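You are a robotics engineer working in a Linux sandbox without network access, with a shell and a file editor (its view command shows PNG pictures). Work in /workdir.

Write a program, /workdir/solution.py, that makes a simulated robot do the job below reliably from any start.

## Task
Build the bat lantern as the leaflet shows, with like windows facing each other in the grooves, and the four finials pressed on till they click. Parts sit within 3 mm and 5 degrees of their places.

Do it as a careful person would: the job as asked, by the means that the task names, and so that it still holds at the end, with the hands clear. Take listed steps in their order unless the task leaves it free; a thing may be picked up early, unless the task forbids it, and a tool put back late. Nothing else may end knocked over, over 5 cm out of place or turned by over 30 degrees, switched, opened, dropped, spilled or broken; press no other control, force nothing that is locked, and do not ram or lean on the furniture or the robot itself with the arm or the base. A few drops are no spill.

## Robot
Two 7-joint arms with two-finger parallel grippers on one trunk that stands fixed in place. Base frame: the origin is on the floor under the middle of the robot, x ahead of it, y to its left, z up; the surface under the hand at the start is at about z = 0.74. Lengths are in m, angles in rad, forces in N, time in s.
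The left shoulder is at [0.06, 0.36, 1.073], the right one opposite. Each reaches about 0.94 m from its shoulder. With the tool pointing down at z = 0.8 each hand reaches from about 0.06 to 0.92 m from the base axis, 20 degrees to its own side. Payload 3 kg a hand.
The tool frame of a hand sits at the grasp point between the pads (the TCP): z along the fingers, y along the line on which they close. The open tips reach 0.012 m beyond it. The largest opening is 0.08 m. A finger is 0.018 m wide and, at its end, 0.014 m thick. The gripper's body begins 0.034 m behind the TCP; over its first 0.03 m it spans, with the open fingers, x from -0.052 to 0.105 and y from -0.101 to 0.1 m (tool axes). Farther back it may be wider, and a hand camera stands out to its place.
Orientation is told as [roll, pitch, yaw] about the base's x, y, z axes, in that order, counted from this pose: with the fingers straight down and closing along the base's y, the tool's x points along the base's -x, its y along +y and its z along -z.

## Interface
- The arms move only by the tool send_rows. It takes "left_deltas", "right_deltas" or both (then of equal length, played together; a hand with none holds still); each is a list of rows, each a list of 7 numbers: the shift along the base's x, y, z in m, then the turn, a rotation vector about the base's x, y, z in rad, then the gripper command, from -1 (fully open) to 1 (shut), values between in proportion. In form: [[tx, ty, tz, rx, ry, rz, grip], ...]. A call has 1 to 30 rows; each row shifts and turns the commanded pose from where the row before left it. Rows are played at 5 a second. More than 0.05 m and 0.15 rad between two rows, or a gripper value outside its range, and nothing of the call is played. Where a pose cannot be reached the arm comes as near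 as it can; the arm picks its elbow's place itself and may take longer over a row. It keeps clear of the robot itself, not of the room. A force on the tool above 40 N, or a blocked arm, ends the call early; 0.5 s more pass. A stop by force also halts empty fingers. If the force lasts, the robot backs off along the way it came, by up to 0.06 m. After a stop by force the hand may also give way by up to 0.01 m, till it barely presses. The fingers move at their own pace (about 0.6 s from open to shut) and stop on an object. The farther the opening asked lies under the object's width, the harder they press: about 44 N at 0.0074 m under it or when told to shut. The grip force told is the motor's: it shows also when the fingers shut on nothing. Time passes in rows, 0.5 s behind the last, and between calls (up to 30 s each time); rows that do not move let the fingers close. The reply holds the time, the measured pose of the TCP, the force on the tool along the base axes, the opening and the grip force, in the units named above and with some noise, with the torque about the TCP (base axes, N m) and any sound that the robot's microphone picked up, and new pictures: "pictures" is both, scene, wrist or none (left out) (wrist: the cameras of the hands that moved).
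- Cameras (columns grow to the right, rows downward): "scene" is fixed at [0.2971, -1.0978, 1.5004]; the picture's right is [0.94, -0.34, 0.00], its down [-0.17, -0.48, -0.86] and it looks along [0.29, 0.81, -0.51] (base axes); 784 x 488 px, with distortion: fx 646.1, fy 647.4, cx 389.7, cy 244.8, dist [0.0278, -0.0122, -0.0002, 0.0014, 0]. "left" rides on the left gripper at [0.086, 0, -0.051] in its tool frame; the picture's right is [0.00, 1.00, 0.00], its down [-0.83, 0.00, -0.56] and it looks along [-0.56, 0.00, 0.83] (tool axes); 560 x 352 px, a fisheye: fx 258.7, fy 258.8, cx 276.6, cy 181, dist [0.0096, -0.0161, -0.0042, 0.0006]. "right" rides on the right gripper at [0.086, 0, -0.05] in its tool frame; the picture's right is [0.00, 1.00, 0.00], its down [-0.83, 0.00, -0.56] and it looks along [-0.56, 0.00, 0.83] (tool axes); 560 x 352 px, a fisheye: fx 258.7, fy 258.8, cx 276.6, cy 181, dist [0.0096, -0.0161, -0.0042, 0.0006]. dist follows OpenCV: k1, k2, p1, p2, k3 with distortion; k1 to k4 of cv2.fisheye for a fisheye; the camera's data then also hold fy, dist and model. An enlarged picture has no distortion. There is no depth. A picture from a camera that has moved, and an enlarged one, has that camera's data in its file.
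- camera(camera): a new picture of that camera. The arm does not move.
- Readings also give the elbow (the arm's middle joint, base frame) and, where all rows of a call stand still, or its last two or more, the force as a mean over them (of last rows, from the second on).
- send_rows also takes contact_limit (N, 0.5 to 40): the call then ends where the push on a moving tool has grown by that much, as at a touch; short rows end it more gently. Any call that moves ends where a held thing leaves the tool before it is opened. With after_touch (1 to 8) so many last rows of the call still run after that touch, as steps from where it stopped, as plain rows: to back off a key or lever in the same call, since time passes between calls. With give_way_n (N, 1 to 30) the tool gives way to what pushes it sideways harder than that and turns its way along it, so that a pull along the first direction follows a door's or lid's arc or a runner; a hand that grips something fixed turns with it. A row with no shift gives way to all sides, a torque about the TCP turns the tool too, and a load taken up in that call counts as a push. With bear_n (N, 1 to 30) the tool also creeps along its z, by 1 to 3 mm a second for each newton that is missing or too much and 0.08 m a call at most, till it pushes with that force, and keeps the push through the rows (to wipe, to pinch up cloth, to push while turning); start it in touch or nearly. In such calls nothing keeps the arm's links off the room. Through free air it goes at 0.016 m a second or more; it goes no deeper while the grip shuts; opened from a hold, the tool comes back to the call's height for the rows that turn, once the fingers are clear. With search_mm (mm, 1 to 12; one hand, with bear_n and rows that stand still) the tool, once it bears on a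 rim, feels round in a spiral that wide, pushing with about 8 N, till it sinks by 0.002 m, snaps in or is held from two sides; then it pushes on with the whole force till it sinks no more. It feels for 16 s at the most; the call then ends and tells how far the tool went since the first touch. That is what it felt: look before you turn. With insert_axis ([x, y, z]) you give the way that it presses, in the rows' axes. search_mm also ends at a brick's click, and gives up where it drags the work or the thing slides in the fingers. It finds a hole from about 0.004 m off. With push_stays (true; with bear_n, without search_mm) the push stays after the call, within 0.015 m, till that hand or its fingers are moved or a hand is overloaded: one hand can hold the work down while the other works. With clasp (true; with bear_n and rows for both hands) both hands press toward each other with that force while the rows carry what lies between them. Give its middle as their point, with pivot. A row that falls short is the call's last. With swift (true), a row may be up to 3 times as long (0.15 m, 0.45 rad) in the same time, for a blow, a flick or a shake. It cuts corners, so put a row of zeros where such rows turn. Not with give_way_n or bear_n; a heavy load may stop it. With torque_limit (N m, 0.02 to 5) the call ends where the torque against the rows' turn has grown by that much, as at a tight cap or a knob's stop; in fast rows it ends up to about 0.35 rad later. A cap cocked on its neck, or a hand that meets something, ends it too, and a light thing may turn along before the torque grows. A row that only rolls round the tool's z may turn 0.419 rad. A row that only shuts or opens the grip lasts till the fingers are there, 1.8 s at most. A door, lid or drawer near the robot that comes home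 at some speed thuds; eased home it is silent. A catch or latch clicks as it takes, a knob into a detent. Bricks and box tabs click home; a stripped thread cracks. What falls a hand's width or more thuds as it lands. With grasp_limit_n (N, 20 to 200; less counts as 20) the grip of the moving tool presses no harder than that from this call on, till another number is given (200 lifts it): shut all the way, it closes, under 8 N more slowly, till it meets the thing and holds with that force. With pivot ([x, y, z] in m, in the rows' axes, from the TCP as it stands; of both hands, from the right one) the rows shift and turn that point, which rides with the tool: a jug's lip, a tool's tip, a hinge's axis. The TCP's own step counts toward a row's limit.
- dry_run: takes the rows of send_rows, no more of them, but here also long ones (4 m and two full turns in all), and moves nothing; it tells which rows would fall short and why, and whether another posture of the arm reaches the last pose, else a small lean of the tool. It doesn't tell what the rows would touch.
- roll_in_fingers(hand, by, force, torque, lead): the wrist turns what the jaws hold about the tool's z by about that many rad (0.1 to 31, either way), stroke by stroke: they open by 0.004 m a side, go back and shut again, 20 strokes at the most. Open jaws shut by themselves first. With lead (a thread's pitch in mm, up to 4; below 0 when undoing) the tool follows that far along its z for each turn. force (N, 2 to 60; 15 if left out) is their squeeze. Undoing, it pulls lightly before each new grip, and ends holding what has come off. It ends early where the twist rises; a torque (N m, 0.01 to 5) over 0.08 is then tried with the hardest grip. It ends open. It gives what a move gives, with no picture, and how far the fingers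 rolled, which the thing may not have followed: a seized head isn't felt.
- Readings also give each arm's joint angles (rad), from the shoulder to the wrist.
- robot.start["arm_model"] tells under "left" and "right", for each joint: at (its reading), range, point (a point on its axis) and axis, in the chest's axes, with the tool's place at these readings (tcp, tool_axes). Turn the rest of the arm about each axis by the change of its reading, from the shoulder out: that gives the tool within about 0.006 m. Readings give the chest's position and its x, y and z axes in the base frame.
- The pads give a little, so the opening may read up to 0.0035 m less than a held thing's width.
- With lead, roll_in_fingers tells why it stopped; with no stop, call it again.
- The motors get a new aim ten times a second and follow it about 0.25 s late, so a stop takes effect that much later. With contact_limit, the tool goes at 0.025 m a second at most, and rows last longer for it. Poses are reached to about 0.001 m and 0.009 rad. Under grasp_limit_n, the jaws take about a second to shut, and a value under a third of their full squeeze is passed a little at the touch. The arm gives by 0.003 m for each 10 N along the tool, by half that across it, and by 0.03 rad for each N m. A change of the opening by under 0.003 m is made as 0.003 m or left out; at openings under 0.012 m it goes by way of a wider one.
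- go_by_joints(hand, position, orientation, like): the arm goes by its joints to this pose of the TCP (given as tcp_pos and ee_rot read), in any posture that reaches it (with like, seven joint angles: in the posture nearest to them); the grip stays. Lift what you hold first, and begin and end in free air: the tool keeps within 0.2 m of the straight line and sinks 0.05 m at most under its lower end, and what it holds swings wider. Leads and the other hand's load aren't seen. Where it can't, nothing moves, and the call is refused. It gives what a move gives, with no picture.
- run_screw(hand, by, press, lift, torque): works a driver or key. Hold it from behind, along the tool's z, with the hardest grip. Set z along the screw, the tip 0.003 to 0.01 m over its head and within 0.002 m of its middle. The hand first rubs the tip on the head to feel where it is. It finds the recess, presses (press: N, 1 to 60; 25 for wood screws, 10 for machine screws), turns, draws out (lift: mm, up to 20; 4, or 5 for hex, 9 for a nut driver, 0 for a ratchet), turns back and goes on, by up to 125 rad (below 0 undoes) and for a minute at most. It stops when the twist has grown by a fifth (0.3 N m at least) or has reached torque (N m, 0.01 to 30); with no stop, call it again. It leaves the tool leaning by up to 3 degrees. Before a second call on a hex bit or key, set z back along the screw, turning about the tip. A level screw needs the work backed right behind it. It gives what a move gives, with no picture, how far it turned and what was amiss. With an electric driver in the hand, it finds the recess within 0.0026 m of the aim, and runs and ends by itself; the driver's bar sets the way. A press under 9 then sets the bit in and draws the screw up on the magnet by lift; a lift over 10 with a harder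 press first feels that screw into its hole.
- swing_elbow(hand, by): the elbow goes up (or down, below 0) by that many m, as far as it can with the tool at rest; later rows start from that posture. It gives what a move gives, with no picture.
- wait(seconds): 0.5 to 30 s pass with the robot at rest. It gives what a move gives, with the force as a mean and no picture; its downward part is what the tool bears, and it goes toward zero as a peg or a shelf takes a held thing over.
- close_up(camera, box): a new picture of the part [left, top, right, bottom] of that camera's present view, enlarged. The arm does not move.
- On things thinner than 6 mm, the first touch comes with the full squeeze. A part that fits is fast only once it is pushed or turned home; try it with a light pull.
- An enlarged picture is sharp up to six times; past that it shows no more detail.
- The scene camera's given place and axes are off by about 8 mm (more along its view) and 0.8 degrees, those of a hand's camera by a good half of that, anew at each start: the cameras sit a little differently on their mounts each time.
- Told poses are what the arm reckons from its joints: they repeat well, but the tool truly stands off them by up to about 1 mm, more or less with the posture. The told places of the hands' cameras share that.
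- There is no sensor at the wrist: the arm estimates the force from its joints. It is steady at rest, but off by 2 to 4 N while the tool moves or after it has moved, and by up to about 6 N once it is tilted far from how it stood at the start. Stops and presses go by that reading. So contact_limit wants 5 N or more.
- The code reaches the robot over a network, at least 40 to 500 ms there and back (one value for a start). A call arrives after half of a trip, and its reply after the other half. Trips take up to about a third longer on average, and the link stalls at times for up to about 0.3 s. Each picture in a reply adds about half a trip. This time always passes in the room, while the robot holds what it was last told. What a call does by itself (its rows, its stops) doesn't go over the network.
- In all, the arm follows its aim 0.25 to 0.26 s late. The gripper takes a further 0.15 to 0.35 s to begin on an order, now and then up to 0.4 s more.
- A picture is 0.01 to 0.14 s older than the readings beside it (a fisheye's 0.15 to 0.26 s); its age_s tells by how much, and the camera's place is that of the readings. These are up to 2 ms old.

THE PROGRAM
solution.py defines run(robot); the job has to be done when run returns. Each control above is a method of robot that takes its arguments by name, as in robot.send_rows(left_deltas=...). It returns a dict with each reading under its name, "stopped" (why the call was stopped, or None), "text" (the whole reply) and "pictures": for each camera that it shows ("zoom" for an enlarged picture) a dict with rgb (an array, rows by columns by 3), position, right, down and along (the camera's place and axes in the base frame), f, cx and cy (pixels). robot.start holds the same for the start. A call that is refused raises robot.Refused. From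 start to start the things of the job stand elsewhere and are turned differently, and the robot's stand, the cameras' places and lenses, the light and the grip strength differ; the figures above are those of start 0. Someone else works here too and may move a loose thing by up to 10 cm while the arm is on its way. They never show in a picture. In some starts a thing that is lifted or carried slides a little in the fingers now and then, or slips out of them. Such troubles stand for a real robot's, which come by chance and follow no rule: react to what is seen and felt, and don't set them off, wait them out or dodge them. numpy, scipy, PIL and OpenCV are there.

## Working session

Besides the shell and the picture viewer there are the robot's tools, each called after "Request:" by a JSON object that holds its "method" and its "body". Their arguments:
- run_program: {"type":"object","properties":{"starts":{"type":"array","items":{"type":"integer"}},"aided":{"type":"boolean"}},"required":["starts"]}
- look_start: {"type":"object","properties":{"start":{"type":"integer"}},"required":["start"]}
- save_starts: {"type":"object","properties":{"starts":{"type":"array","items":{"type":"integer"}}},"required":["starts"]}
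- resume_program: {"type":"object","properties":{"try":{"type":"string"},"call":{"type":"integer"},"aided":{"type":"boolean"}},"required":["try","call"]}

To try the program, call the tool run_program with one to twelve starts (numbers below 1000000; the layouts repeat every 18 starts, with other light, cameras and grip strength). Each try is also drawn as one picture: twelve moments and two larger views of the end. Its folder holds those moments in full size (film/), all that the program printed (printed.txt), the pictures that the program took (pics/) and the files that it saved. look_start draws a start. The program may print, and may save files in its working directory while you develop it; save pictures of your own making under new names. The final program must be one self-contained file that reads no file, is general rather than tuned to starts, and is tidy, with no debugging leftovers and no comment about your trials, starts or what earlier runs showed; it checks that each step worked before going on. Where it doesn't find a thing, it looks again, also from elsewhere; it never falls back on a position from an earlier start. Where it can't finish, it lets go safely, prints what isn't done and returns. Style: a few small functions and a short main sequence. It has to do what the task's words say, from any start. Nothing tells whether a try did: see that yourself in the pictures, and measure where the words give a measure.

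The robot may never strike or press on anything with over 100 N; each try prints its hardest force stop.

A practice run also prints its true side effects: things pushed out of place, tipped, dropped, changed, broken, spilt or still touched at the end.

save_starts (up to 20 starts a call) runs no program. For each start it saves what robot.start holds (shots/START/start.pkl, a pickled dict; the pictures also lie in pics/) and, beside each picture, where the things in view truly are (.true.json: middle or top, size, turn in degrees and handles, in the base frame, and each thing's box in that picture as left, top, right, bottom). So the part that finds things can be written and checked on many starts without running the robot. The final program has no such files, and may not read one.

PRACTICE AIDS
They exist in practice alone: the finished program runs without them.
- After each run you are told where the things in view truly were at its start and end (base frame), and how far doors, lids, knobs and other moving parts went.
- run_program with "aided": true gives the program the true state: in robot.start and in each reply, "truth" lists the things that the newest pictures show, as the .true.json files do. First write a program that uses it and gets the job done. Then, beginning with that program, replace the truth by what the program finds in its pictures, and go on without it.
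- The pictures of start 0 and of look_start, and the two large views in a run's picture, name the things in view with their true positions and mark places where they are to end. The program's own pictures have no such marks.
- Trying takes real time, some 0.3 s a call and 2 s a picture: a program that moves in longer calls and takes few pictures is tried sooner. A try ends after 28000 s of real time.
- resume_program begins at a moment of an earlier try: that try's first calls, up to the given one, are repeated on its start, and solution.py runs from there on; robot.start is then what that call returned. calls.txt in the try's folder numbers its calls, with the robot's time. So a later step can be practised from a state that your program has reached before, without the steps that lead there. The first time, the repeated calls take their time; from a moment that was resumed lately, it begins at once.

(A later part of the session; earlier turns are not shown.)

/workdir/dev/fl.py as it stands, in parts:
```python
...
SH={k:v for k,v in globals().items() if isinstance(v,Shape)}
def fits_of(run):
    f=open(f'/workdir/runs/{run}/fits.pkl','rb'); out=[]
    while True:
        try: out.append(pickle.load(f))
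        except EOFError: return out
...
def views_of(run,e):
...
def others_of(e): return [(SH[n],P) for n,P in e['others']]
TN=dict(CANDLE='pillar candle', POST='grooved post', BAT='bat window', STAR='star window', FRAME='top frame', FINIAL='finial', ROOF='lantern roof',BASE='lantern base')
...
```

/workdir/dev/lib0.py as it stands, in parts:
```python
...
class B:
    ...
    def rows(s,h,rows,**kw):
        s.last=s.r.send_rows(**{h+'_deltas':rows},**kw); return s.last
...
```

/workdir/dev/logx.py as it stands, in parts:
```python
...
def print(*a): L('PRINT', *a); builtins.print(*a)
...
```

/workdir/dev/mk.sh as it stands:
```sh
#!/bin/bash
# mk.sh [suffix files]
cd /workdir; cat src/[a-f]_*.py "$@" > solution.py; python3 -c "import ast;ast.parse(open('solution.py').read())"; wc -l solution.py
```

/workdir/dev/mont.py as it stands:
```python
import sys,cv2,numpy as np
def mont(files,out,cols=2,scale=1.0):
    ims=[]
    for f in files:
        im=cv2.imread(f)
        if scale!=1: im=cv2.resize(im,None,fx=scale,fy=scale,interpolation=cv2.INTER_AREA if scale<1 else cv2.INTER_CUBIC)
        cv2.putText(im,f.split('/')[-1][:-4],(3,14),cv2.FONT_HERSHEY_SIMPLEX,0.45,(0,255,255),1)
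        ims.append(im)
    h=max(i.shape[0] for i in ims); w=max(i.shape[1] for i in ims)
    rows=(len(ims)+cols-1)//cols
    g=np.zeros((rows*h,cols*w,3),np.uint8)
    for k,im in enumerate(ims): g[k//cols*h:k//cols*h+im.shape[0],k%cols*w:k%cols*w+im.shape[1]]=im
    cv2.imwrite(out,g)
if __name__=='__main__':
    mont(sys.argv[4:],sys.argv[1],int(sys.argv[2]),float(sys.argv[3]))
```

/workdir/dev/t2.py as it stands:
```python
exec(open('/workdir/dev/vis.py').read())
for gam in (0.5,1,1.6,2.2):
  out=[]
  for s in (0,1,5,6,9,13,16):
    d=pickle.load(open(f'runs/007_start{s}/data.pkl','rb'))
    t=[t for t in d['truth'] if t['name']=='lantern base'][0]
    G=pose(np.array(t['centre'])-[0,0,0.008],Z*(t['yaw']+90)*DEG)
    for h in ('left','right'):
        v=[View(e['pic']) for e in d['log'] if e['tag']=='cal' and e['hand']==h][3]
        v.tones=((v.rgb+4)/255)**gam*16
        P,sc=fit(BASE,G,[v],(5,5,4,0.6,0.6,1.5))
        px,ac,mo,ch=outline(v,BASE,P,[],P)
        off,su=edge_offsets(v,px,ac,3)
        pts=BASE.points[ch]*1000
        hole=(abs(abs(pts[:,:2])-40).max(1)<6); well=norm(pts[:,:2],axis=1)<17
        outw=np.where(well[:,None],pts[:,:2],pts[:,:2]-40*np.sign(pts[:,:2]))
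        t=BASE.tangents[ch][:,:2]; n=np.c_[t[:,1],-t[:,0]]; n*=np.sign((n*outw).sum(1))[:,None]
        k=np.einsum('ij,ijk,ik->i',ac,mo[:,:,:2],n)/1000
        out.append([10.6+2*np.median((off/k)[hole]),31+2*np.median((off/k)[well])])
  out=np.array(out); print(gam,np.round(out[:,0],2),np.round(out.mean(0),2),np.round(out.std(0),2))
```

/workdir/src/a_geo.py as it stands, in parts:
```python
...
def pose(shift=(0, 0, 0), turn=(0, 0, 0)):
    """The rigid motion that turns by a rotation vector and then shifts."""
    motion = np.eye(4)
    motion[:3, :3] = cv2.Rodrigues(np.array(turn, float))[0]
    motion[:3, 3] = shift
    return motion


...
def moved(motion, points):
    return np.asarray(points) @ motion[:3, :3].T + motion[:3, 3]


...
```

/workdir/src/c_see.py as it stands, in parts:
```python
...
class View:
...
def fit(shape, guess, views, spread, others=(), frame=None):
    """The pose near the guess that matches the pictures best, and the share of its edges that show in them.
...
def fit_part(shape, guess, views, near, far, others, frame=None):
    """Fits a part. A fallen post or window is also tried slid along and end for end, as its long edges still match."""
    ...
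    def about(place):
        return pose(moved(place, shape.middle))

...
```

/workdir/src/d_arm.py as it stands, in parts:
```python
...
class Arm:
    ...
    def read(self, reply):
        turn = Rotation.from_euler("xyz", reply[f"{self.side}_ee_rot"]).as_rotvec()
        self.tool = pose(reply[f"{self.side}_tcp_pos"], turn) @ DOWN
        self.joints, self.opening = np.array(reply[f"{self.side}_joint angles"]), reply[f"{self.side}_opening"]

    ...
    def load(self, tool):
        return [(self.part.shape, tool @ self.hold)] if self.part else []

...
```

```bash
cd /workdir; cat dev/logx.py | cut -c1-260; cat dev/st.py
```

```text
# ======== development logging
import builtins, traceback, time, os, re, pickle
_LOG = open('log.txt', 'w'); _S = dict(n=0, truth=[], clock=0, depth=0, quiet=0)
def L(*a): builtins.print('%6.1f' % _S['clock'], *a, file=_LOG); _LOG.flush()
def print(*a): L('PRINT', *a); builtins.print(*a)
_N = {id(v): k for k, v in list(globals().items()) if isinstance(v, Shape)}
def _r(v, d=1): return np.round(np.asarray(v, float), d).tolist()
def _show(T): return '%s rpy%s' % (_r(T[:3, 3] / MM), _r(Rotation.from_matrix(T[:3, :3]).as_euler('xyz', degrees=True)))
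def _d(a, b): s = step_between(a, b); return '%s %s' % (_r(s[:3] / MM, 2), _r(s[3:] / DEG, 2))
def _overlay(view, shape, place, others, text):
    im = np.ascontiguousarray(np.asarray(view.lens['rgb'])[:, :, ::-1]).copy()
    px, ac, _, _ = outline(view, shape, place, others, np.eye(4))
    if len(px):
        off, s = edge_offsets(view, px, ac, 2)
        for p, o, ss in zip(px, off, s):
            cv2.circle(im, tuple(np.round(p * 16).astype(int).tolist()), 8, (0, 255, 0) if abs(o) < 1.2 and ss > 0.5 else (255, 0, 255), -1, cv2.LINE_AA, 4)
    cv2.putText(im, '%d %s' % (_S['n'], text), (4, 16), 0, 0.55, (0, 255, 255), 2)
    return cv2.resize(im, (im.shape[1] * 560 // im.shape[0], 560))
_TN = dict(BASE='lantern base', CANDLE='pillar candle', POST='grooved post', BAT='bat window', STAR='star window', FRAME='top frame', FINIAL='finial', ROOF='lantern roof')
def _truth(shape, place):
    c = moved(place, shape.middle); ts = [t for t in _S['truth'] if t['name'] == _TN.get(_N.get(id(shape), 'BASE'))]
    if not ts: return ''
    t = min(ts, key=lambda t: norm(t['centre'] - c)); return 'TRUTH d%s yaw %s tilt %s' % (_r((c - t['centre']) / MM), t['yaw'], t['tilt'])
_fit = fit
def _dump(name, thing):
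    with open(name, 'ab') as f: pickle.dump(thing, f)
def _names(things): return [(_N[id(s)], p) for s, p in things]
def _view(v): return dict(key=(_r(v.lens['position'], 4), round(v.lens['cx'], 1), round(v.lens['cy'], 1)), camera=v.camera, screens=_names(v.screens))
def _shares(shape, place, views, others):
    out = []
    for view in views:
        px, ac, _, _ = outline(view, shape, place, others, np.eye(4))
        if len(px) > 10:
            off, s = edge_offsets(view, px, ac, 2); out.append('%.2f/%d' % ((s * (abs(off) < 1.2)).mean(), len(px)))
        else: out.append('-')
    return ' '.join(out)
def _report(tag, shape, guess, place, share, views, others):
    _S['n'] += 1
    cv2.imwrite('f%03d.jpg' % _S['n'], np.hstack([_overlay(v, shape, place, others, '%s %.2f' % (_N.get(id(shape)), share)) for v in views]), [1, 85])
    L('   %s#%d' % (tag, _S['n']), _N.get(id(shape), 'LANTERN'), 'sh %.2f (%s)' % (share, _shares(shape, place, views, others)), 'moved', _d(guess, place), 'at', _show(place), _truth(shape, place))
def fit(shape, guess, views, spread, others=(), frame=None):
    place, share = _fit(shape, guess, views, spread, others, frame)
    if not _S['quiet']: _report('fit', shape, guess, place, share, views, others)
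    return place, share
def _quiet(f, *a):
    _S['quiet'] += 1
    try: return f(*a)
    finally: _S['quiet'] -= 1
_nof = fit_near_or_far
def fit_near_or_far(shape, guess, views, near, far, others, frame=None):
    place, share = _quiet(_nof, shape, guess, views, near, far, others, frame)
    if not _S['quiet']:
        _report('nof', shape, guess, place, share, views, others)
        if id(shape) in _N: _dump('fits.pkl', dict(n=_S['n'], who=traceback.extract_stack()[-3].name, shape=_N[id(shape)], guess=guess, views=[_view(v) for v in views], near=near, far=far, others=_names(others), frame=frame, place=place, share=share, truth=_S[
    return place, share
_best_guess = best_guess
def best_guess(shape, guesses, views, things):
    place, share = _quiet(_best_guess, shape, guesses, views, things)
    _report('rest%d' % len(guesses), shape, place, place, share, views, things)
    _dump('fits.pkl', dict(n=_S['n'], who='rest', shape=_N[id(shape)], views=[_view(v) for v in views], guesses=guesses, others=_names(things), place=place, share=share, truth=_S['truth']))
    return place, share
_T0, _CAP = time.time(), 3300
class _Robot:
    def __init__(self, robot): self._r = robot; self.start = robot.start; self.Refused = robot.Refused; _S['truth'] = robot.start.get('truth', [])
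    def __getattr__(self, name):
        def call(**kw):
            if time.time() - _T0 > _CAP: raise RuntimeError('real time cap')
            reply = getattr(self._r, name)(**kw)
            _S['calls'] = _S.get('calls', 0) + 1
            _S['clock'] = reply.get('clock', _S['clock']); _S['truth'] = reply.get('truth') or _S['truth']
            extra = [l for l in reply['text'].split('\n') if re.search('sound|hear|click|thud|since|slid|slip', l) and 'truth' not in l]
            if extra: L('      TEXT', [e[:200] for e in extra])
            return reply
        return call
_play = Arm.play
def _logged_play(self, waypoints, stride=0.04, rests=1, **options):
    reply = _play(self, waypoints, stride, rests, **options)
    if options and (options != {'contact_limit': 10} or len(waypoints) != 2) or reply['stopped'] or (waypoints and norm(step_between(waypoints[-1], self.tool)[:3]) > 0.002):
        L('      play', self.side[0], options, 'err', _d(waypoints[-1], self.tool) if waypoints else '', 'z %.1f' % (self.tool[2, 3] / MM), 'F', reply[self.side + '_wrist_force'], 'w', self.opening, re.sub(r' \(\w+ hand\): the force on the tool', '', reply['st
    return reply
Arm.play = _logged_play
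def _wrap(cls, name, before=None, after=None):
    inner = getattr(cls, name)
    def outer(self, *a, **k):
        if before: L(name, before(self, *a, **k))
        out = inner(self, *a, **k)
        if after: L('  ->', name, after(self, out, *a, **k))
        return out
    setattr(cls, name, outer)
def _plan(part, pl):
    if pl is None: return 'NONE ' + part.kind.name
    tool = grasp(part.place @ pl.turn, part.shape, pl.grip); put = pl.goal @ inv(part.place @ pl.turn) @ tool
    f = lambda t: '%d/%d' % (np.arctan2(-t[1, 0], -t[0, 0]) / DEG, np.copysign(tilt(t), t[2, 0]))
    return f"{part.kind.name} w{pl.grip.width/MM:.0f} {pl.arm.side} {f(tool)}>{f(put)} {'seat' if pl.seats else 'aside'} cost {pl.cost:.1f} goal {_r(pl.goal[:3,3]/MM,0)}"
def _wrapf(name, before=None, after=None):
    inner = globals()[name]
    def outer(*a, **k):
        if before: L(name, before(*a, **k))
        out = inner(*a, **k)
        if after and (text := after(out, *a, **k)): L('  ->', name, text)
        return out
    globals()[name] = outer
def _state(s, p, due):
    arms = [{k: (v if k != 'lens' else {**v, 'rgb': np.asarray(v['rgb']).shape}) for k, v in vars(a).items() if k not in ('robot', 'part')} for a in s.arms]
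    parts = [dict(place=q.place, last_seen=q.last_seen, seated=q.seated, snapped=q.snapped, grasps=q.grasps, tries=q.tries - (q is p)) for q in s.parts]
    _dump('states.pkl', dict(call=_S.get('calls', 0), arms=arms, parts=parts, board=s.board, working=[s.arms.index(a) for a in s.working], name=p.kind.name))
    return '=========== %s #%d try %d call %d' % (p.kind.name, s.parts.index(p), p.tries, _S.get('calls', 0))
_wrapf('advance', _state, lambda o, b, p, due: 'SEATED' if p.seated else 'off %.1f' % (apart(p.shape, p.place, b.seat_of(p)) / MM) if p.place is not None and b.over_base(p.middle()) else '')
_wrapf('plan_for', None, lambda o, b, p, *a: _plan(p, o) if traceback.extract_stack()[-4].name != 'shut_in_later' and traceback.extract_stack()[-3].name != 'shut_in_later' else '')
_wrapf('best_sweep', None, lambda o, *a: o and '%s %s pull %s' % (o[0].side, _show(o[1]), _r(o[2] / MM)))
_wrapf('pick', None, lambda o, b, p, pl: 'w %.4f' % pl.arm.opening)
_wrapf('aim', None, lambda o, b, arm, *a: 'goal ' + _show(o) + ' hold ' + _show(arm.hold))
_wrapf('push_in', None, lambda o, arm, goal: '%s off %s' % (o, _d(goal, arm.tool @ arm.hold)))
_wrapf('slide_in', None, lambda o, arm, goal, *a: '%s off %s' % (o, _d(goal, arm.tool @ arm.hold)))
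_wrap(Bench, 'find_board', None, lambda s, o, g: _show(o) + ' moved ' + _d(g, o))
_wrap(Bench, 'search', lambda s, ps, *a: [p.kind.name for p in ps])
_wrap(Arm, 'calibrate', None, lambda s, o, *a: 'mount ' + _show(s.mount) + ' base ' + _show(o) + _truth(BASE, o))
_run = run
def run(robot):
    t0 = time.time()
    try: _run(_Robot(robot))
    except Exception: L(traceback.format_exc()); builtins.print(traceback.format_exc()[-700:])
    L('END real %.0f s cpu %.0f' % (time.time() - t0, time.process_time()))
exec(open('/workdir/dev/p1.py').read().split("if __name__")[0])
def states(run):
    f=open(f'/workdir/runs/{run}/states.pkl','rb')
    while True:
        try: yield pickle.load(f)
        except EOFError: return
def bench_at(run,call):
    st=next(s for s in states(run) if s['call']==call); b=Bench.__new__(Bench); b.arms=[]; b.parts=lantern_parts()
    for d in st['arms']:
        a=Arm.__new__(Arm); vars(a).update(d,robot=None,part=None); a.lens['rgb']=np.zeros(a.lens['rgb'],np.uint8); b.arms.append(a)
    for q,d in zip(b.parts,st['parts']): vars(q).update(d)
    b.base,b.board,b.working=b.parts[0],st['board'],[b.arms[i] for i in st['working']]
    return b
```

```bash
cd /workdir; sed -n 1,260p src/c_see.py
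```

```text
# ---------------------------------------------------------------- seeing

class View:
    """A picture with the place of its camera, and what is known to block the sight in it."""

    def __init__(self, picture, mount=np.eye(4), screens=()):
        self.lens, self.screens = picture, list(screens)
        axes = np.column_stack([picture[axis] for axis in ("right", "down", "along")])
        self.told = pose(picture["position"], Rotation.from_matrix(axes).as_rotvec())
        self.camera = self.told @ mount
        self.light = cv2.GaussianBlur((np.asarray(picture["rgb"], np.float32) / 255) ** 2.2, (0, 0), 0.8) + 0.001
        self.size = np.array(self.light.shape[1::-1])
        self.cache = {}

    def pixels(self, points, camera=None):
        return lens_pixels(self.lens, moved(inv(self.camera if camera is None else camera), points))

    def sees(self, points, things):
        """Which points lie in the picture and behind none of the things, given as (shape, pose)."""
        pixels, eye = self.pixels(points), self.camera[:3, 3]
        seen = ((pixels > 4) & (pixels < self.size - 5)).all(1)
        rays = unit(points - eye)
        seen &= rays @ self.camera[:3, 2] > 0.5
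        for shape, place in self.screens + list(things):
            middle = moved(place, shape.middle) - eye
            near = seen & (norm(np.cross(rays, middle), axis=1) < shape.radius)
            if near.any():
                seen[near] = ~shape.hides(moved(inv(place), points[near]), moved(inv(place), eye))
        return seen

    def edge_maps(self, blur):
        """For eight directions across an edge, how surely there is such an edge at each pixel."""
        if blur not in self.cache:
            smooth = cv2.GaussianBlur(16 * self.light ** 0.25, (0, 0), blur / 2)
            slope_x, slope_y = (cv2.Sobel(smooth, -1, *order, scale=(1 + blur) / 12) for order in ((1, 0), (0, 1)))
            xx, xy, yy = (np.einsum("ijk,ijk->ij", *pair) for pair in
                          ((slope_x, slope_x), (slope_x, slope_y), (slope_y, slope_y)))
            maps = []
            for angle in np.arange(8) * np.pi / 8:
                across = xx * np.cos(angle) ** 2 + xy * np.sin(2 * angle) + yy * np.sin(angle) ** 2
                sureness = (across / (xx + yy + 0.05)) ** 4
                maps.append(cv2.GaussianBlur(sureness.astype(np.float32), (0, 0), blur / 2))
            self.cache[blur] = np.array(maps)
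        return self.cache[blur]


def lens_pixels(lens, points):
    """Where points, given in a camera's own axes, fall in its picture."""
    flat = points[..., :2] / np.maximum(points[..., 2:], 1e-4)
    if lens.get("model") == "fisheye":
        angle = np.arctan(norm(flat, axis=-1, keepdims=True))
        flat = unit(flat) * angle * np.polyval([*lens["dist"][::-1], 1], angle ** 2)
    elif "dist" in lens:
        flat = flat * np.polyval([lens["dist"][1], lens["dist"][0], 1], (flat ** 2).sum(-1, keepdims=True))
    return flat * (lens["f"], lens.get("fy", lens["f"])) + (lens["cx"], lens["cy"])


def sample(image, pixels):
    return cv2.remap(image, np.asarray(pixels, np.float32), None, cv2.INTER_LINEAR, borderMode=cv2.BORDER_REPLICATE)


def outline(view, shape, place, others, frame):
    """The shape's visible edge points: pixels, directions across, and pixel motion per step of the frame."""
    facing = np.einsum("ijk,ik->ij", shape.normals, unit(moved(inv(place), view.camera[:3, 3]) - shape.points))
    chosen = np.flatnonzero((facing.min(1) * facing.max(1) < 0) | shape.drawn & (facing.max(1) > 0.12))
    hiders = [(shape, place), *others] if len(shape.bodies) > 1 else others
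    chosen = chosen[view.sees(moved(place, shape.points[chosen]), hiders)]
    points = moved(place, shape.points[chosen])
    pixels = view.pixels(points)
    slopes = np.stack([view.pixels(points + 1e-5 * axis) - pixels for axis in (X, Y, Z)], axis=2) / 1e-5
    along = np.einsum("ijk,ik->ij", slopes, shape.tangents[chosen] @ place[:3, :3].T)
    turning = np.cross((points - frame[:3, 3])[:, None], slopes)
    motion = np.concatenate([slopes @ frame[:3, :3], turning @ frame[:3, :3]], axis=2)
    return pixels, unit(along[:, ::-1] * (1, -1)), motion, chosen


def edge_offsets(view, pixels, across, reach):
    """How far across each edge point the picture's edge lies, and how distinct it is (0 to 1)."""
    steps = np.arange(-reach - 1, reach + 1.01, 0.5)
    line = pixels[:, None] + steps[:, None] * across[:, None]
    along = across[:, None, ::-1] * (1, -1)
    profile = sum(sample(view.light, line + side * along) for side in (-1, 0, 1)) / 3
    slope = norm((profile[:, 2:] - profile[:, :-2]) / profile.mean(1, keepdims=True) ** 0.7, axis=2)
    before, peak, after = slope[:, :-2], slope[:, 1:-1], slope[:, 2:]
    merit = peak * ((peak >= before) & (peak > after)) * np.exp(-(steps[2:-2] / reach) ** 2)
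    best = (np.arange(len(pixels)), merit.argmax(1))
    fine = 0.25 * (after - before)[best] / np.maximum((2 * peak - before - after)[best], 1e-6)
    return steps[2:-2][best[1]] + fine.clip(-0.5, 0.5), merit[best] ** 2 / (merit[best] ** 2 + 0.025 ** 2)


def nudged(place, frame, step):
    return frame @ pose(step[:3], step[3:]) @ inv(frame) @ place


def rough_fit(shape, guess, views, spread, others, frame):
    """A random search, narrowed round by round, for the step that lays most edges on the pictures' edges."""
    step, cloud = np.zeros(6), RANDOM.normal(size=(1500, 6)) * spread
    for blur in (5, 5, 3, 3, 1.5):
        matches = [np.zeros((1, len(cloud)))]
        for view in views:
            pixels, across, motion, _ = outline(view, shape, nudged(guess, frame, step), others, frame)
            few = RANDOM.permutation(len(pixels))[:300]
            spots = (pixels[few, :, None] + motion[few] @ cloud.T).round().astype(int)
            direction = np.round(np.arctan2(across[few, 1], across[few, 0]) / np.pi * 8).astype(int) % 8
            matches.append(view.edge_maps(blur)[direction[:, None], spots[:, 1].clip(0, view.size[1] - 1),
                                                spots[:, 0].clip(0, view.size[0] - 1)])
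        scores = np.concatenate(matches).mean(0) - 0.008 * (((step + cloud) / spread) ** 2).sum(1)
        leaders = cloud[np.argsort(-scores)[:30]]
        step, leaders = step + leaders[0], leaders - leaders[0]
        cloud = np.r_[leaders, np.repeat(leaders, 20, 0) + RANDOM.normal(size=(600, 6)) * spread * blur / 20]
    return step


def fit(shape, guess, views, spread, others=(), frame=None):
    """The pose near the guess that matches the pictures best, and the share of its edges that show in them.

    The spread tells how far off the guess may be, in mm and degrees along the axes of the frame.
    """
    frame = pose(guess[:3, 3]) if frame is None else frame
    spread = np.array(spread) * np.repeat([MM, DEG], 3)
    step, shares = rough_fit(shape, guess, views, spread, others, frame), [0]
    for reach in (5, 4, 3, 3, 2, 2, 2):
        normal, pull, shares = np.diag(spread ** -2), -step / spread ** 2, []
        for view in views:
            pixels, across, motion, _ = outline(view, shape, nudged(guess, frame, step), others, frame)
            if len(pixels) > 10:
                offsets, sureness = edge_offsets(view, pixels, across, reach)
                slopes = np.einsum("ij,ijk->ik", across, motion)
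                weights = sureness * (1 - (offsets / reach) ** 2).clip(0) ** 2 * min(4, 150 / len(pixels))
                normal, pull = normal + slopes.T * weights @ slopes, pull + slopes.T * weights @ offsets
                shares += list(sureness * (abs(offsets) < 1.2))
        step = step + np.linalg.solve(normal, pull)
    place = nudged(guess, frame, step)
    return place, np.mean(shares or [0]) * (lowest([(shape, place)]) > TABLE_MIDDLE[2] - 0.012)


def best_fit(fits):
    return max(fits, key=lambda found: found[1])


def fit_near_or_far(shape, guess, views, near, far, others, frame=None):
    """Fits with a small spread, and with a large one where that matches clearly better."""
    fits = [fit(shape, guess, views, near, others, frame)]
    fits += [fit(shape, guess, views, far, others, frame) for _ in range(2) if fits[0][1] < 0.85]
    best = best_fit(fits)
    return best if best[1] > fits[0][1] + 0.06 else fits[0]


def fit_part(shape, guess, views, near, far, others, frame=None):
    """Fits a part. A fallen post or window is also tried slid along and end for end, as its long edges still match."""
    place, share = fit_near_or_far(shape, guess, views, near, far, others, frame)
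    if shape not in (POST, *WINDOWS) or tilt(place) < 30:
        return place, share
    ends = [place, place @ at(0, 0, 110 if shape is POST else 90) @ spin(X, 180)]
    lengthwise = (0.6, 0.6, 10, 0.6, 0.6, 1)
    return best_fit(fit(shape, end, views, lengthwise, others, end @ pose(shape.middle)) for end in ends * 3)


def tints(view, points):
    """The colours at points, as logarithms of red over green, green over blue, and green."""
    red, green, blue = np.moveaxis(np.log(sample(view.light, view.pixels(points))), -1, 0)
    return np.stack([red - green, green - blue, green], -1)


def table_field(view, things, height):
    """A grid of points over the table, and which of them the camera sees well."""
    field = np.stack(np.meshgrid(np.arange(0.3, 1.05, 0.002), np.arange(-0.6, 0.65, 0.002), [height]), -1)[:, :, 0]
    rays = unit(field - view.camera[:3, 3])
    seen = view.sees(field.reshape(-1, 3), things).reshape(field.shape[:2])
    return field, seen & (rays[..., 2] < -0.55) & (rays @ view.camera[:3, 2] > 0.65)


def mat_tint(view, height):
    """The mat's colour in this camera: it is the least red of the large areas."""
    field, seen = table_field(view, [], height)
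    colours = tints(view, field)[seen]
    low, high = np.percentile(colours[:, 0], [4, 16])
    return np.median(colours[(colours[:, 0] > low) & (colours[:, 0] < high)], axis=0)


def coloured(view, kind, points, mat):
    """Which points show a kind's colour rather than that of the mat, the wood or another kind."""
    mat_and_wood = [(0, 0, 0), (0, 0, -1), (0.49, 0.51, 0.3), (0.49, 0.51, -0.7)]
    palette = [kind.tint] + mat_and_wood + [other.tint for other in KINDS.values()]
    colours = tints(view, points) - mat
    return np.argmin([norm((colours - tint) * (1, 1, 0.3), axis=-1) for tint in palette], axis=0) == 0


def colour_spots(view, kind, things, height, mat):
    """Points of a level plane where the picture shows a kind's colour and none of the known things."""
    field, seen = table_field(view, things, height)
    mask = (seen & coloured(view, kind, field, mat)).astype(np.uint8)
    for operation in (cv2.MORPH_OPEN, cv2.MORPH_CLOSE):
        mask = cv2.morphologyEx(mask, operation, np.ones((3, 3)))
    count, labels = cv2.connectedComponents(mask)
    spots = [field[labels == label] for label in range(1, count)]
    face = np.prod(np.sort(2 * kind.shape.half)[1:]) / 0.002 ** 2
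    return [spot.mean(0) for spot in sorted(spots, key=len, reverse=True) if 0.1 * face < len(spot) < 6 * face]


def rests_at(view, kind, spot, floor, tumbled=False):
    """Poses in which a part could stand or lie at a spot of a picture; for one that has tumbled, lean there."""
    eye, shape = view.camera[:3, 3], kind.shape
    leaning = [spin(X, lean) @ spin(Z, roll) for lean in range(20, 180, 25) for roll in range(0, 360 // kind.turns, 45)]
    for rest in leaning if tumbled else kind.rests:
        for yaw in range(0, 360 if tilt(rest) > 1 else 360 // kind.turns, 30):
            guess = spin(Z, yaw) @ rest @ pose(-shape.middle)
            height = floor - lowest([(shape, guess)])
            yield pose(eye + (spot - eye) * (height - eye[2]) / (spot[2] - eye[2])) @ guess


def best_guess(shape, guesses, views, things):
    """The fit that matches the pictures best, from any of several rough guesses, and how well it matches."""
    def about(place):
        return pose(moved(place, shape.middle))

    fits = [fit(shape, guess, views[:1], (6, 6, 1.5, 5, 5, 10), things, about(guess)) for guess in guesses]
    fits = [fit_part(shape, place, views, (2, 2, 1.5, 4, 4, 3), (7, 7, 10, 10, 10, 5), things, about(place))
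            for place, _ in sorted(fits, key=lambda found: -found[1])[:3]]
    return best_fit(fits)


def grounded(shape, place, view, floor):
    """A pose that all but rests on the floor, set level if it is a lying finial's and slid along the line of sight."""
    if shape is FINIAL and tilt(place) > 80:
        place = nudged(place, pose(moved(place, shape.middle)), np.r_[0, 0, 0, np.cross(Z, place[:3, 2]) * place[2, 2]])
    rise, ray = floor - lowest([(shape, place)]), place[:3, 3] - view.camera[:3, 3]
    return pose(ray * rise / ray[2]) @ place if -5 * MM < -rise < 3 * MM else place
```

```bash
cd /workdir; r=runs/025_start80; python3 dev/mont.py /tmp/m.png 2 0.6 $r/f141.jpg $r/f142.jpg $r/f149.jpg $r/f153.jpg $r/f167.jpg $r/f168.jpg
```

```text
(no output)
```

View /tmp/m.png

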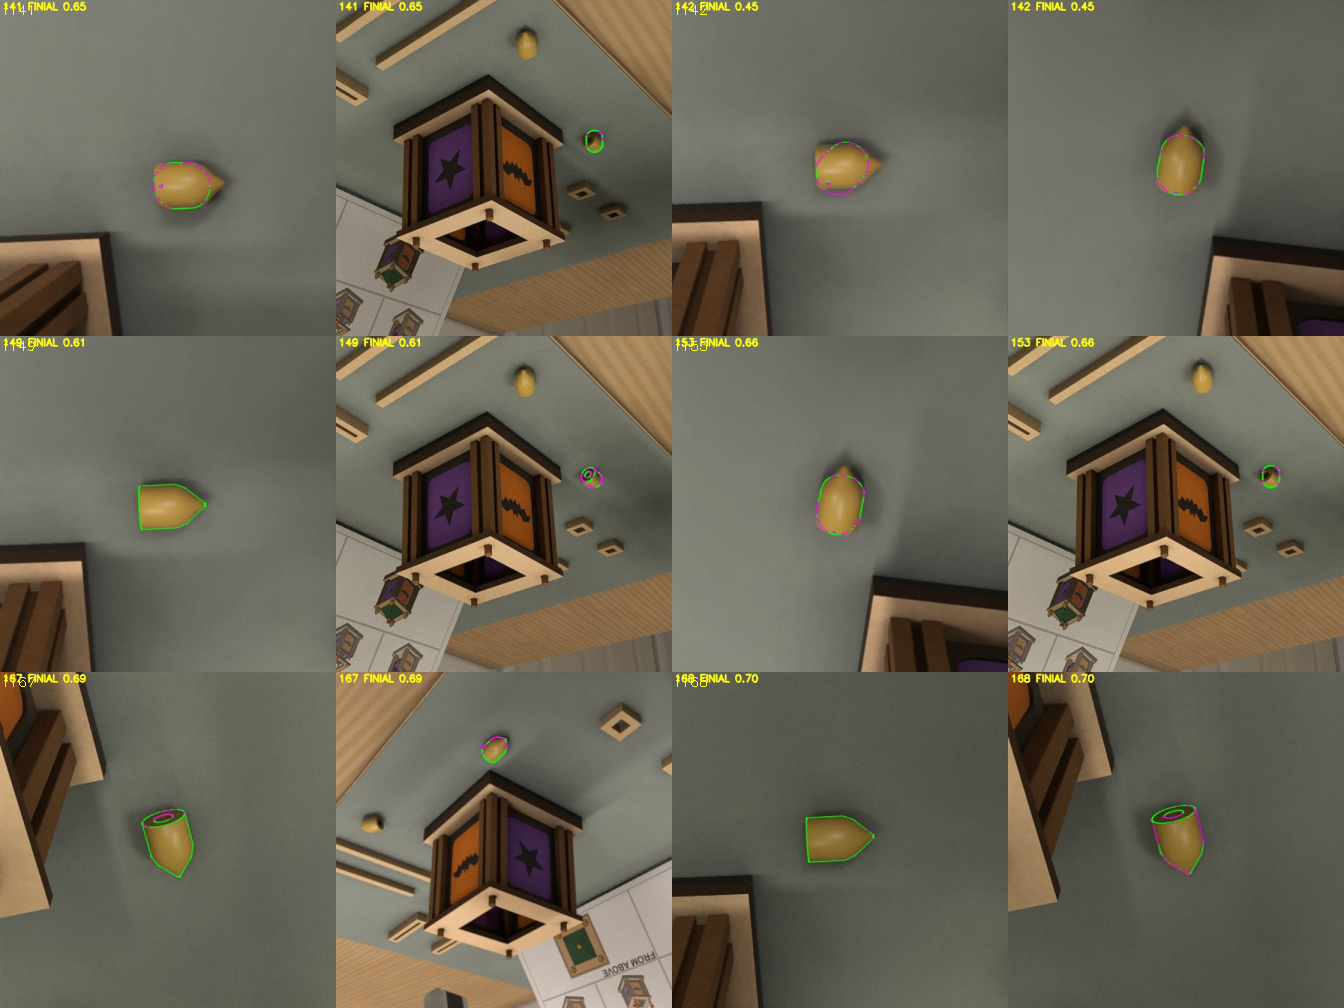

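```bash
cd /workdir; ls -lt dev | head -50; grep -l "fits.pkl" dev/*.py /tmp/*.py; ls runs | tr '\n' ' '; df -h . | tail -1
```

```text
total 160
drwxr-xr-x 9 agent agent 4096 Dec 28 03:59 old
-rw-r--r-- 1 agent agent 8599 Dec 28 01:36 logx.py
-rwxr-xr-x 1 agent agent  433 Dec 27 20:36 sl2.sh
-rwxr-xr-x 1 agent agent  192 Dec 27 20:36 sl.sh
-rwxr-xr-x 1 agent agent  288 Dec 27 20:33 fa.sh
-rw-r--r-- 1 agent agent 1449 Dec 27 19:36 drop.py
-rw-r--r-- 1 agent agent 1319 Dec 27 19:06 fl.py
-rw-r--r-- 1 agent agent  670 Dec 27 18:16 st.py
-rw-r--r-- 1 agent agent 1261 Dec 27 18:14 c1.py
-rw-r--r-- 1 agent agent 2217 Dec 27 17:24 p3.py
-rw-r--r-- 1 agent agent 2422 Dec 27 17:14 p1.py
-rw-r--r-- 1 agent agent  955 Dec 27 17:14 resume.py
-rw-r--r-- 1 agent agent  826 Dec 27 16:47 t11.py
-rw-r--r-- 1 agent agent 1592 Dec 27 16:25 t10.py
-rw-r--r-- 1 agent agent  374 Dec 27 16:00 ed.py
-rw-r--r-- 1 agent agent  759 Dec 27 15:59 p2.py
-rw-r--r-- 1 agent agent 3882 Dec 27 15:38 vis.py
-rwxr-xr-x 1 agent agent  168 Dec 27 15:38 mk.sh
-rw-r--r-- 1 agent agent 1144 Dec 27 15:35 t9.py
-rw-r--r-- 1 agent agent 1091 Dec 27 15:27 t8.py
-rw-r--r-- 1 agent agent 1828 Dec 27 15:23 t7.py
-rw-r--r-- 1 agent agent 1275 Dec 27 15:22 t6.py
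-rw-r--r-- 1 agent agent 2135 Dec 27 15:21 t5.py
-rw-r--r-- 1 agent agent 1188 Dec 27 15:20 e8.py
-rw-r--r-- 1 agent agent 3751 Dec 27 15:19 t4.py
-rw-r--r-- 1 agent agent  457 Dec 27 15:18 M0.pkl
-rw-r--r-- 1 agent agent  167 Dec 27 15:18 t3.py
-rw-r--r-- 1 agent agent 1109 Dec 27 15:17 t2.py
-rw-r--r-- 1 agent agent 1177 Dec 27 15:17 t1.py
-rw-r--r-- 1 agent agent 3410 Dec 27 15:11 e7.py
-rw-r--r-- 1 agent agent 2191 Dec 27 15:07 e6.py
-rw-r--r-- 1 agent agent 1318 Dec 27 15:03 e5.py
-rw-r--r-- 1 agent agent 1228 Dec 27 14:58 e4.py
-rw-r--r-- 1 agent agent 2428 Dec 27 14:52 e3.py
-rw-r--r-- 1 agent agent 2435 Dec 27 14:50 e2.py
-rw-r--r-- 1 agent agent  726 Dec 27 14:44 mont.py
-rw-r--r-- 1 agent agent 1351 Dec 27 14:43 e1.py
-rw-r--r-- 1 agent agent 2145 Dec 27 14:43 lib0.py
dev/fl.py
dev/logx.py
/tmp/t2.py
002_start0 003_start0 004_start0 005_start0 006_start0 007_start0 007_start1 007_start13 007_start16 007_start5 007_start6 007_start9 008_start0 009_start0 010_start0 010_start1 010_start5 010_start6 011_start0 012_start0 012_start1 012_start5 012_start7 013_start0 013_start1 013_start5 013_start7 014_start0 014_start2 014_start3 014_start4 014_start5 014_start7 015_start10 015_start11 015_start12 015_start14 015_start3 015_start8 016_start21 016_start24 016_start26 016_start27 016_start28 016_start29 016_start30 016_start31 016_start32 016_start33 016_start34 016_start35 017_start31 018_start36 018_start37 018_start38 018_start39 018_start40 018_start41 018_start42 018_start43 018_start44 018_start45 018_start46 018_start47 019_start38 019_start41 019_start44 019_start45 019_start48 019_start49 019_start50 019_start51 019_start52 019_start53 019_start54 019_start55 020_start56 020_start57 020_start58 020_start59 020_start60 020_start61 020_start62 020_start63 020_start64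 020_start65 020_start66 020_start67 021_start68 021_start69 021_start70 021_start71 021_start72 021_start73 021_start74 021_start75 021_start76 021_start77 021_start78 021_start79 022_start72 023_start61 024_start61 025_start80 025_start81 025_start82 025_start83 025_start84 025_start85 025_start86 025_start87 025_start88 025_start89 025_start90 025_start93 /dev/vda        252G   11G   71G  14% /
```

```bash
cd /workdir; cat dev/fl.py; cat /tmp/t2.py; cat dev/p1.py; cat src/a_geo.py
```

```text
exec(open('/workdir/dev/vis.py').read())
SH={k:v for k,v in globals().items() if isinstance(v,Shape)}
def fits_of(run):
    f=open(f'/workdir/runs/{run}/fits.pkl','rb'); out=[]
    while True:
        try: out.append(pickle.load(f))
        except EOFError: return out
_idx={}
def views_of(run,e):
    if run not in _idx:
        _idx[run]=[]
        for j in glob.glob(f'/workdir/runs/{run}/pics/*.json'):
            if 'true' in j: continue
            d=json.load(open(j)); d=d.get('camera',d)
            if 'position' in d: _idx[run].append((np.r_[np.array(d['position'])*1e4,d['cx'],d['cy']],j[:-5]+'.png'))
    out=[]
    for v in e['views']:
        k=np.r_[np.array(v['key'][0])*1e4,v['key'][1:]]; d,p=min((norm(a-k),p) for a,p in _idx[run])
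        if d>2: return None
        w=View(loadpic(p)); w.camera=v['camera']; w.screens=[(SH[n],P) for n,P in v['screens']]; out.append(w)
    return out
def others_of(e): return [(SH[n],P) for n,P in e['others']]
TN=dict(CANDLE='pillar candle', POST='grooved post', BAT='bat window', STAR='star window', FRAME='top frame', FINIAL='finial', ROOF='lantern roof',BASE='lantern base')
def truth(e):
    c=moved(e['place'],SH[e['shape']].middle); ts=[t for t in e['truth'] if t['name']==TN[e['shape']]]
    return min(ts,key=lambda t:norm(t['centre']-c)) if ts else None
exec(open('/workdir/dev/fl.py').read())
import os
for run in sorted(os.listdir('/workdir/runs')):
    if not os.path.exists(f'/workdir/runs/{run}/fits.pkl'): continue
    for e in fits_of(run):
        if e['shape']!='POST' or tilt(e['place'])<30 or e['share']<0.55 or e['who']=='check_hold': continue
        t=truth(e); vs=views_of(run,e)
        if t is None or vs is None: continue
        t0=time.time()
        if e['who']=='rest': P,s=best_guess(POST,e['guesses'],vs,others_of(e))
        else: P,s=fit_part(POST,e['guess'],vs,e['near'],e['far'],others_of(e),e['frame'])
        err=lambda P: np.round((moved(P,POST.middle)-t['centre'])*1000,1)
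        print(run,e['n'],e['who'],len(vs),'old %.2f'%e['share'],err(e['place']),'%.0f'%tilt(e['place']),'new %.2f'%s,err(P),'%.0f'%tilt(P),'flip' if P[:3,2]@e['place'][:3,2]<0 else '','tt',t['tilt'],'%.1fs'%(time.time()-t0))
exec(open('/workdir/dev/vis.py').read())
class Fake: pass
def truth_of(s):
    seen=[]
    for c in ('scene','left','right'):
        j=json.load(open(f'/workdir/shots/{s}/pics/000_{c}.true.json')); j=j if isinstance(j,list) else j.get('things',j)
        for t in j:
            if not any(norm(np.subtract(t['centre'],u['centre']))<0.003 for u in seen): seen.append(t)
    return seen
def bench_of(s,rand=None):
    r=Fake(); r.start=pickle.load(open(f'/workdir/shots/{s}/start.pkl','rb')); b=Bench(r); T=truth_of(s)
    t=[t for t in T if t['name']=='lantern base'][0]
    b.board=pose([*t['centre'][:2],0.746],Z*(t['yaw']+90)*DEG); b.base.place=b.board; b.base.seated=True
    for p in b.parts:
        if p.holder is not None: p.place=b.board@p.holder
    for n,k in (('pillar candle','candle'),('finial','finial'),('lantern roof','roof')):
        for t,p in zip([t for t in T if t['name']==n],[p for p in b.parts if p.kind.name==k]):
            R=spin(Z,t['yaw']-90 if rand is None else rand.uniform(0,360))@LYING if t['tilt']>45 else spin(Z,t['yaw'])
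            P=pose([*t['centre'][:2],0])@R@pose(-p.shape.middle); p.place=raised(P,b.floor(P[:3,3])-lowest([(p.shape,P)]))
    return b
def desc(part,pl):
    tool=grasp(part.place@pl.turn,part.shape,pl.grip); put=pl.goal@inv(part.place@pl.turn)@tool
    f=lambda t: '%d/%d'%(np.arctan2(-t[1,0],-t[0,0])/DEG,np.copysign(tilt(t),t[2,0]))
    return f"{part.kind.name[:3]}{'E' if pl.grip.width>.06 else ''}:{pl.arm.side[0]}{f(tool)}>{f(put)}{'' if pl.seats else '*'}({pl.cost:.1f})"
if __name__=='__main__':
  for s in map(int,sys.argv[1:]):
    b=bench_of(s); out=[]; t0=time.time()
    for p in b.parts:
        if p.place is None: p.seated=True; out.append('-'+p.kind.name[:3])
    while (pd:=next_part(b))[0] and pd[0].tries<4:
        p,due=pd
        p.tries+=1; pl=plan_for(b,p,due,b.things(p))
        if pl is None: out.append('NONE:'+p.kind.name+str(np.round((inv(b.board)@p.place)[:2,3]*1000))); 
        elif pl.seats: out.append(desc(p,pl) if pl.cost>5 else p.kind.name[0]); p.place=b.seat_of(p); p.seated=True
        else:
            out.append(desc(p,pl)); g=pl.goal; rest = pose(g[:3, 3], np.cross(g[:3, 2], Z) * (tilt(g) < 30)) @ pose(-g[:3, 3]) @ g
            p.place=raised(rest,b.floor(rest[:3,3])-lowest([(p.shape,rest)]))
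        if pl is None and p.tries>=2: p.seated=True; p.place=None
    print(s,round(time.time()-t0,1),' '.join(out))
"""Builds the bat lantern: candle, posts, windows, top frame, finials, roof.

Every part is found by fitting its shape to the edges in the hand cameras' pictures. Grasps are
planned against what was found, and each part is aimed by sight, felt home and then looked at.
Poses are 4 x 4 matrices in the base frame; shapes are written in mm.
"""
from collections import namedtuple
from contextlib import suppress
from copy import copy
from functools import cache
from itertools import chain, islice, product, takewhile

import cv2
import numpy as np
from numpy.linalg import inv, norm
from scipy.optimize import least_squares
from scipy.spatial import ConvexHull, KDTree
from scipy.spatial.transform import Rotation

MM, DEG = 0.001, np.pi / 180
X, Y, Z = np.eye(3)
RANDOM = np.random.default_rng(1)
TABLE_MIDDLE = np.array([0.66, 0, 0.746])


# ---------------------------------------------------------------- geometry

def pose(shift=(0, 0, 0), turn=(0, 0, 0)):
    """The rigid motion that turns by a rotation vector and then shifts."""
    motion = np.eye(4)
    motion[:3, :3] = cv2.Rodrigues(np.array(turn, float))[0]
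    motion[:3, 3] = shift
    return motion


def spin(axis, degrees):
    return pose(turn=axis * degrees * DEG)


def at(x, y, z, yaw=0):
    return pose(np.array([x, y, z]) * MM, Z * yaw * DEG)


def raised(place, height):
    return pose(Z * height) @ place


def tilt(place):
    """Degrees between a pose's z axis and the vertical, up or down."""
    return np.arccos(np.minimum(abs(place[..., 2, 2]), 1)) / DEG


def yaw_of(place):
    return np.arctan2(place[1, 0], place[0, 0]) / DEG


def moved(motion, points):
    return np.asarray(points) @ motion[:3, :3].T + motion[:3, 3]


def step_between(start, goal):
    """Shift and rotation vector, along the base axes, that lead from one pose to another."""
    turn = Rotation.from_matrix(goal[:3, :3] @ start[:3, :3].T).as_rotvec()
    return np.r_[goal[:3, 3] - start[:3, 3], turn]


def unit(vectors):
    return vectors / np.maximum(norm(vectors, axis=-1, keepdims=True), 1e-12)


def rectangle(half_x, half_y, z, x=0, y=0):
    return np.array([(x + i * half_x, y + j * half_y, z) for i, j in zip((1, -1, -1, 1, 1), (1, 1, -1, -1, 1))])


def circle(radius, z, x=0, y=0):
    angles = np.arange(0, 361, 15) * DEG
    return np.c_[x + radius * np.cos(angles), y + radius * np.sin(angles), np.full(25, z)]


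def block(half_x, half_y, low, high, x=0, y=0):
    return np.r_[rectangle(half_x, half_y, low, x, y), rectangle(half_x, half_y, high, x, y)]


def lathed(*profile):
    return np.concatenate([circle(radius, z) for z, radius in profile])


def hull_edges(hull):
    """Each edge of a convex body as its two ends and the normals of its two faces."""
    for face, (triangle, neighbours) in enumerate(zip(hull.simplices, hull.neighbors)):
        for corner, other in zip(triangle, neighbours):
            normals = hull.equations[[face, other], :3]
            if other > face and normals[0] @ normals[1] < 0.9999:
                yield (*hull.points[triangle[triangle != corner]], *normals)


class Shape:
    """A rigid thing made of convex bodies, with lines (points, normal) marked on their faces."""

    def __init__(self, bodies, marks=(), spacing=1.2):
        hulls = [ConvexHull(body * MM) for body in bodies]
        self.bodies = [np.unique(hull.equations.round(6), axis=0) for hull in hulls]
        edges = [edge for hull in hulls for edge in hull_edges(hull)]
        edges += [(a * MM, b * MM, normal, normal)
                  for outline, normal in marks for a, b in zip(outline, outline[1:])]
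        edges = np.array(edges)
        self.corners = np.unique(edges[:, :2].reshape(-1, 3).round(6), axis=0)
        counts = np.ceil(norm(edges[:, 1] - edges[:, 0], axis=1) / (spacing * MM)).astype(int)
        shares = np.concatenate([(np.arange(count) + 0.5) / count for count in counts])
        edges = np.repeat(edges, counts, axis=0)
        self.points = edges[:, 0] + shares[:, None] * (edges[:, 1] - edges[:, 0])
        self.tangents, self.normals = unit(edges[:, 1] - edges[:, 0]), edges[:, 2:]
        bend = (edges[:, 2] * edges[:, 3]).sum(1)
        self.drawn = (bend < 0.7) | (bend > 0.9999)
        cells = np.round(self.points / (4 * MM))
        self.cloud = np.r_[self.corners, self.points[np.unique(cells, axis=0, return_index=True)[1]]]
        self.middle = (self.corners.min(0) + self.corners.max(0)) / 2
        self.half = self.corners.max(0) - self.middle
        self.radius = norm(self.corners - self.middle, axis=1).max()

    def distance(self, points):
        """How far points lie outside the shape, never overrated; below zero inside."""
        return np.min([(points @ body[:, :3].T + body[:, 3]).max(1) for body in self.bodies], axis=0)

    def hides(self, points, eye, margin=-0.2 * MM):
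        """Which of the points the shape, grown by the margin, hides from an eye."""
        hidden = np.zeros(len(points), bool)
        for body in self.bodies:
            height = points @ body[:, :3].T + body[:, 3] - margin
            climb = (eye - points) @ body[:, :3].T
            crossing = -height / np.where(abs(climb) < 1e-12, 1e-12, climb)
            enters = np.where(climb < 0, crossing, 0).max(1).clip(0)
            leaves = np.where(climb >= 0, crossing, 1).min(1).clip(None, 1)
            hidden |= enters < leaves
        return hidden


def joined(things):
    """One shape, to be seen in pictures, that is made of several (shape, pose)."""
    whole = copy(things[0][0])
    whole.bodies = [body @ inv(place) for shape, place in things for body in shape.bodies]
    whole.points = np.concatenate([moved(place, shape.points) for shape, place in things])
    whole.tangents = np.concatenate([shape.tangents @ place[:3, :3].T for shape, place in things])
    whole.normals = np.concatenate([shape.normals @ place[:3, :3].T for shape, place in things])
    whole.drawn = np.concatenate([shape.drawn for shape, _ in things])
    whole.radius = norm(whole.points - whole.middle, axis=1).max()
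    return whole


def gap(solids, things, least=0.03):
    """The least distance between two lists of (shape, pose), up to a limit."""
    for (solid, here), (thing, there) in product(solids, things):
        relative = inv(there) @ here
        if norm(moved(relative, solid.middle) - thing.middle) < solid.radius + thing.radius + least:
            for shape, points in ((thing, moved(relative, solid.cloud)), (solid, moved(inv(relative), thing.cloud))):
                near = (abs(points - shape.middle) < shape.half + least).all(1)
                least = shape.distance(points[near]).min(initial=least) if near.any() else least
    return least


def lowest(solids):
    return min(moved(place, shape.corners)[:, 2].min() for shape, place in solids)


def resting(shape, attitude, spot):
    """The pose in which a shape, turned like the attitude, rests on the floor with its middle over a spot."""
    place = pose(spot - moved(attitude, shape.middle)) @ attitude
    return raised(place, spot[2] - lowest([(shape, place)]))


def offsets(shape, here, there):
    """How a shape's corners in one pose lie off the nearest of its corners in another."""
    corners, targets = moved(here, shape.corners), moved(there, shape.corners)
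    return corners - targets[KDTree(targets).query(corners)[1]]


def apart(shape, here, there):
    return norm(offsets(shape, here, there), axis=1).max()
```

```bash
cd /workdir; dev/mk.sh >/dev/null; cat > /tmp/t20.py <<'E'
exec(open('/workdir/dev/fl.py').read())
import os
cv2.setNumThreads(1)
part=int(sys.argv[1]); rows=[]; k=0; t0=time.time()
for run in sorted(os.listdir('/workdir/runs')):
    if run[:3] not in ('018','019','020','022','023','024') or not os.path.exists(f'/workdir/runs/{run}/fits.pkl'): continue
    for e in fits_of(run):
        if e['who']!='rest' or len(e['views'])<2 or e['share']<0.42 or not e['truth']: continue
        k+=1
        if k%2!=part or (len(e['guesses'])>30 and e['share']<0.55): continue
        vs=views_of(run,e)
        if vs is None: continue
        shape=SH[e['shape']]; things=others_of(e); about=lambda p: pose(moved(p,shape.middle))
        fits=[fit(shape,g,vs[:1],(6,6,1.5,5,5,10),things,about(g)) for g in e['guesses']]
        cands=[]
        for place,s1 in sorted(fits,key=lambda f:-f[1])[:3]:
            P,s=fit_part(shape,place,vs,(2,2,1.5,4,4,3),(7,7,10,10,10,5),things,about(place))
            singles=[fit(shape,P,[v],(1,1,1,.1,.1,.1),things)[1] for v in vs]
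            ts=[t for t in e['truth'] if t['name']==TN[e['shape']]]; c=moved(P,shape.middle)
            t=min(ts,key=lambda t:norm(t['centre']-c)) if ts else None
            cands.append(dict(s1=s1,s=s,singles=singles,P=P,t=t))
        rows.append(dict(run=run,n=e['n'],shape=e['shape'],cands=cands))
        pickle.dump(rows,open(f'/tmp/t20_{part}.pkl','wb'))
print(len(rows),k,time.time()-t0)
E
(OMP_NUM_THREADS=1 OPENBLAS_NUM_THREADS=1 timeout 560 python3 /tmp/t20.py 0 & OMP_NUM_THREADS=1 OPENBLAS_NUM_THREADS=1 timeout 560 python3 /tmp/t20.py 1; wait)
```

```text
(no output)
```

```bash
cd /workdir; cat > /tmp/t21.py <<'E'
exec(open('/workdir/dev/fl.py').read())
rows=sum([pickle.load(open(f'/tmp/t20_{p}.pkl','rb')) for p in (0,1)],[])
print(len(rows), rows[-1]['run'])
def good(r,c):
    if c['t'] is None: return False
    sh=SH[r['shape']]; e=norm(moved(c['P'],sh.middle)-c['t']['centre']); tl=np.degrees(np.arccos(np.clip(c['P'][2,2],-1,1)))
    tt=c['t']['tilt']; dt=min(abs(tl-tt), abs(180-tl-tt) if r['shape'] in('BAT','STAR','POST','FRAME') else 99)
    return e<0.007 and dt<14
rules=dict(joint=lambda c:c['s'], mix=lambda c:(c['s']+c['s1'])/2, singles=lambda c:np.mean([x for x in c['singles'] if x>0] or [0]),
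  main2=lambda c:(c['s']+c['singles'][0])/2, s_and=lambda c:(c['s']+np.mean([x for x in c['singles'] if x>0] or [0]))/2)
for name,f in rules.items():
  for th in (0.6,0.65,0.7,0.75):
    tp=fp=fn=0; L=[]
    for r in rows:
        c=max(r['cands'],key=f); ok=good(r,c); anyok=any(good(r,x) for x in r['cands'])
        if f(c)>th: tp+=ok; fp+=not ok; L+= [] if ok else [(r['run'][2:],r['n'],r['shape'],round(f(c),2))]
        else: fn+=anyok
    print(name,th,'tp',tp,'fp',fp,'fn',fn, L if th==0.7 and name in('singles','main2') or name=='joint' and th==0.65 else '')
E
python3 /tmp/t21.py
```

```text
179 018_start42
joint 0.6 tp 154 fp 1 fn 6 
joint 0.65 tp 137 fp 1 fn 23 [('8_start41', 51, 'FINIAL', np.float64(0.67))]
joint 0.7 tp 131 fp 0 fn 29 
joint 0.75 tp 120 fp 0 fn 40 
mix 0.6 tp 150 fp 5 fn 8 
mix 0.65 tp 147 fp 5 fn 11 
mix 0.7 tp 137 fp 2 fn 22 
mix 0.75 tp 119 fp 1 fn 40 
singles 0.6 tp 156 fp 3 fn 3 
singles 0.65 tp 155 fp 3 fn 4 
singles 0.7 tp 148 fp 2 fn 11 [('8_start41', 53, 'FINIAL', np.float64(0.84)), ('8_start42', 301, 'STAR', np.float64(0.79))]
singles 0.75 tp 141 fp 2 fn 18 
main2 0.6 tp 159 fp 4 fn 1 
main2 0.65 tp 158 fp 3 fn 2 
main2 0.7 tp 152 fp 0 fn 8 []
main2 0.75 tp 131 fp 0 fn 29 
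s_and 0.6 tp 157 fp 2 fn 3 
s_and 0.65 tp 155 fp 2 fn 5 
s_and 0.7 tp 146 fp 0 fn 14 
s_and 0.75 tp 126 fp 0 fn 34 
```

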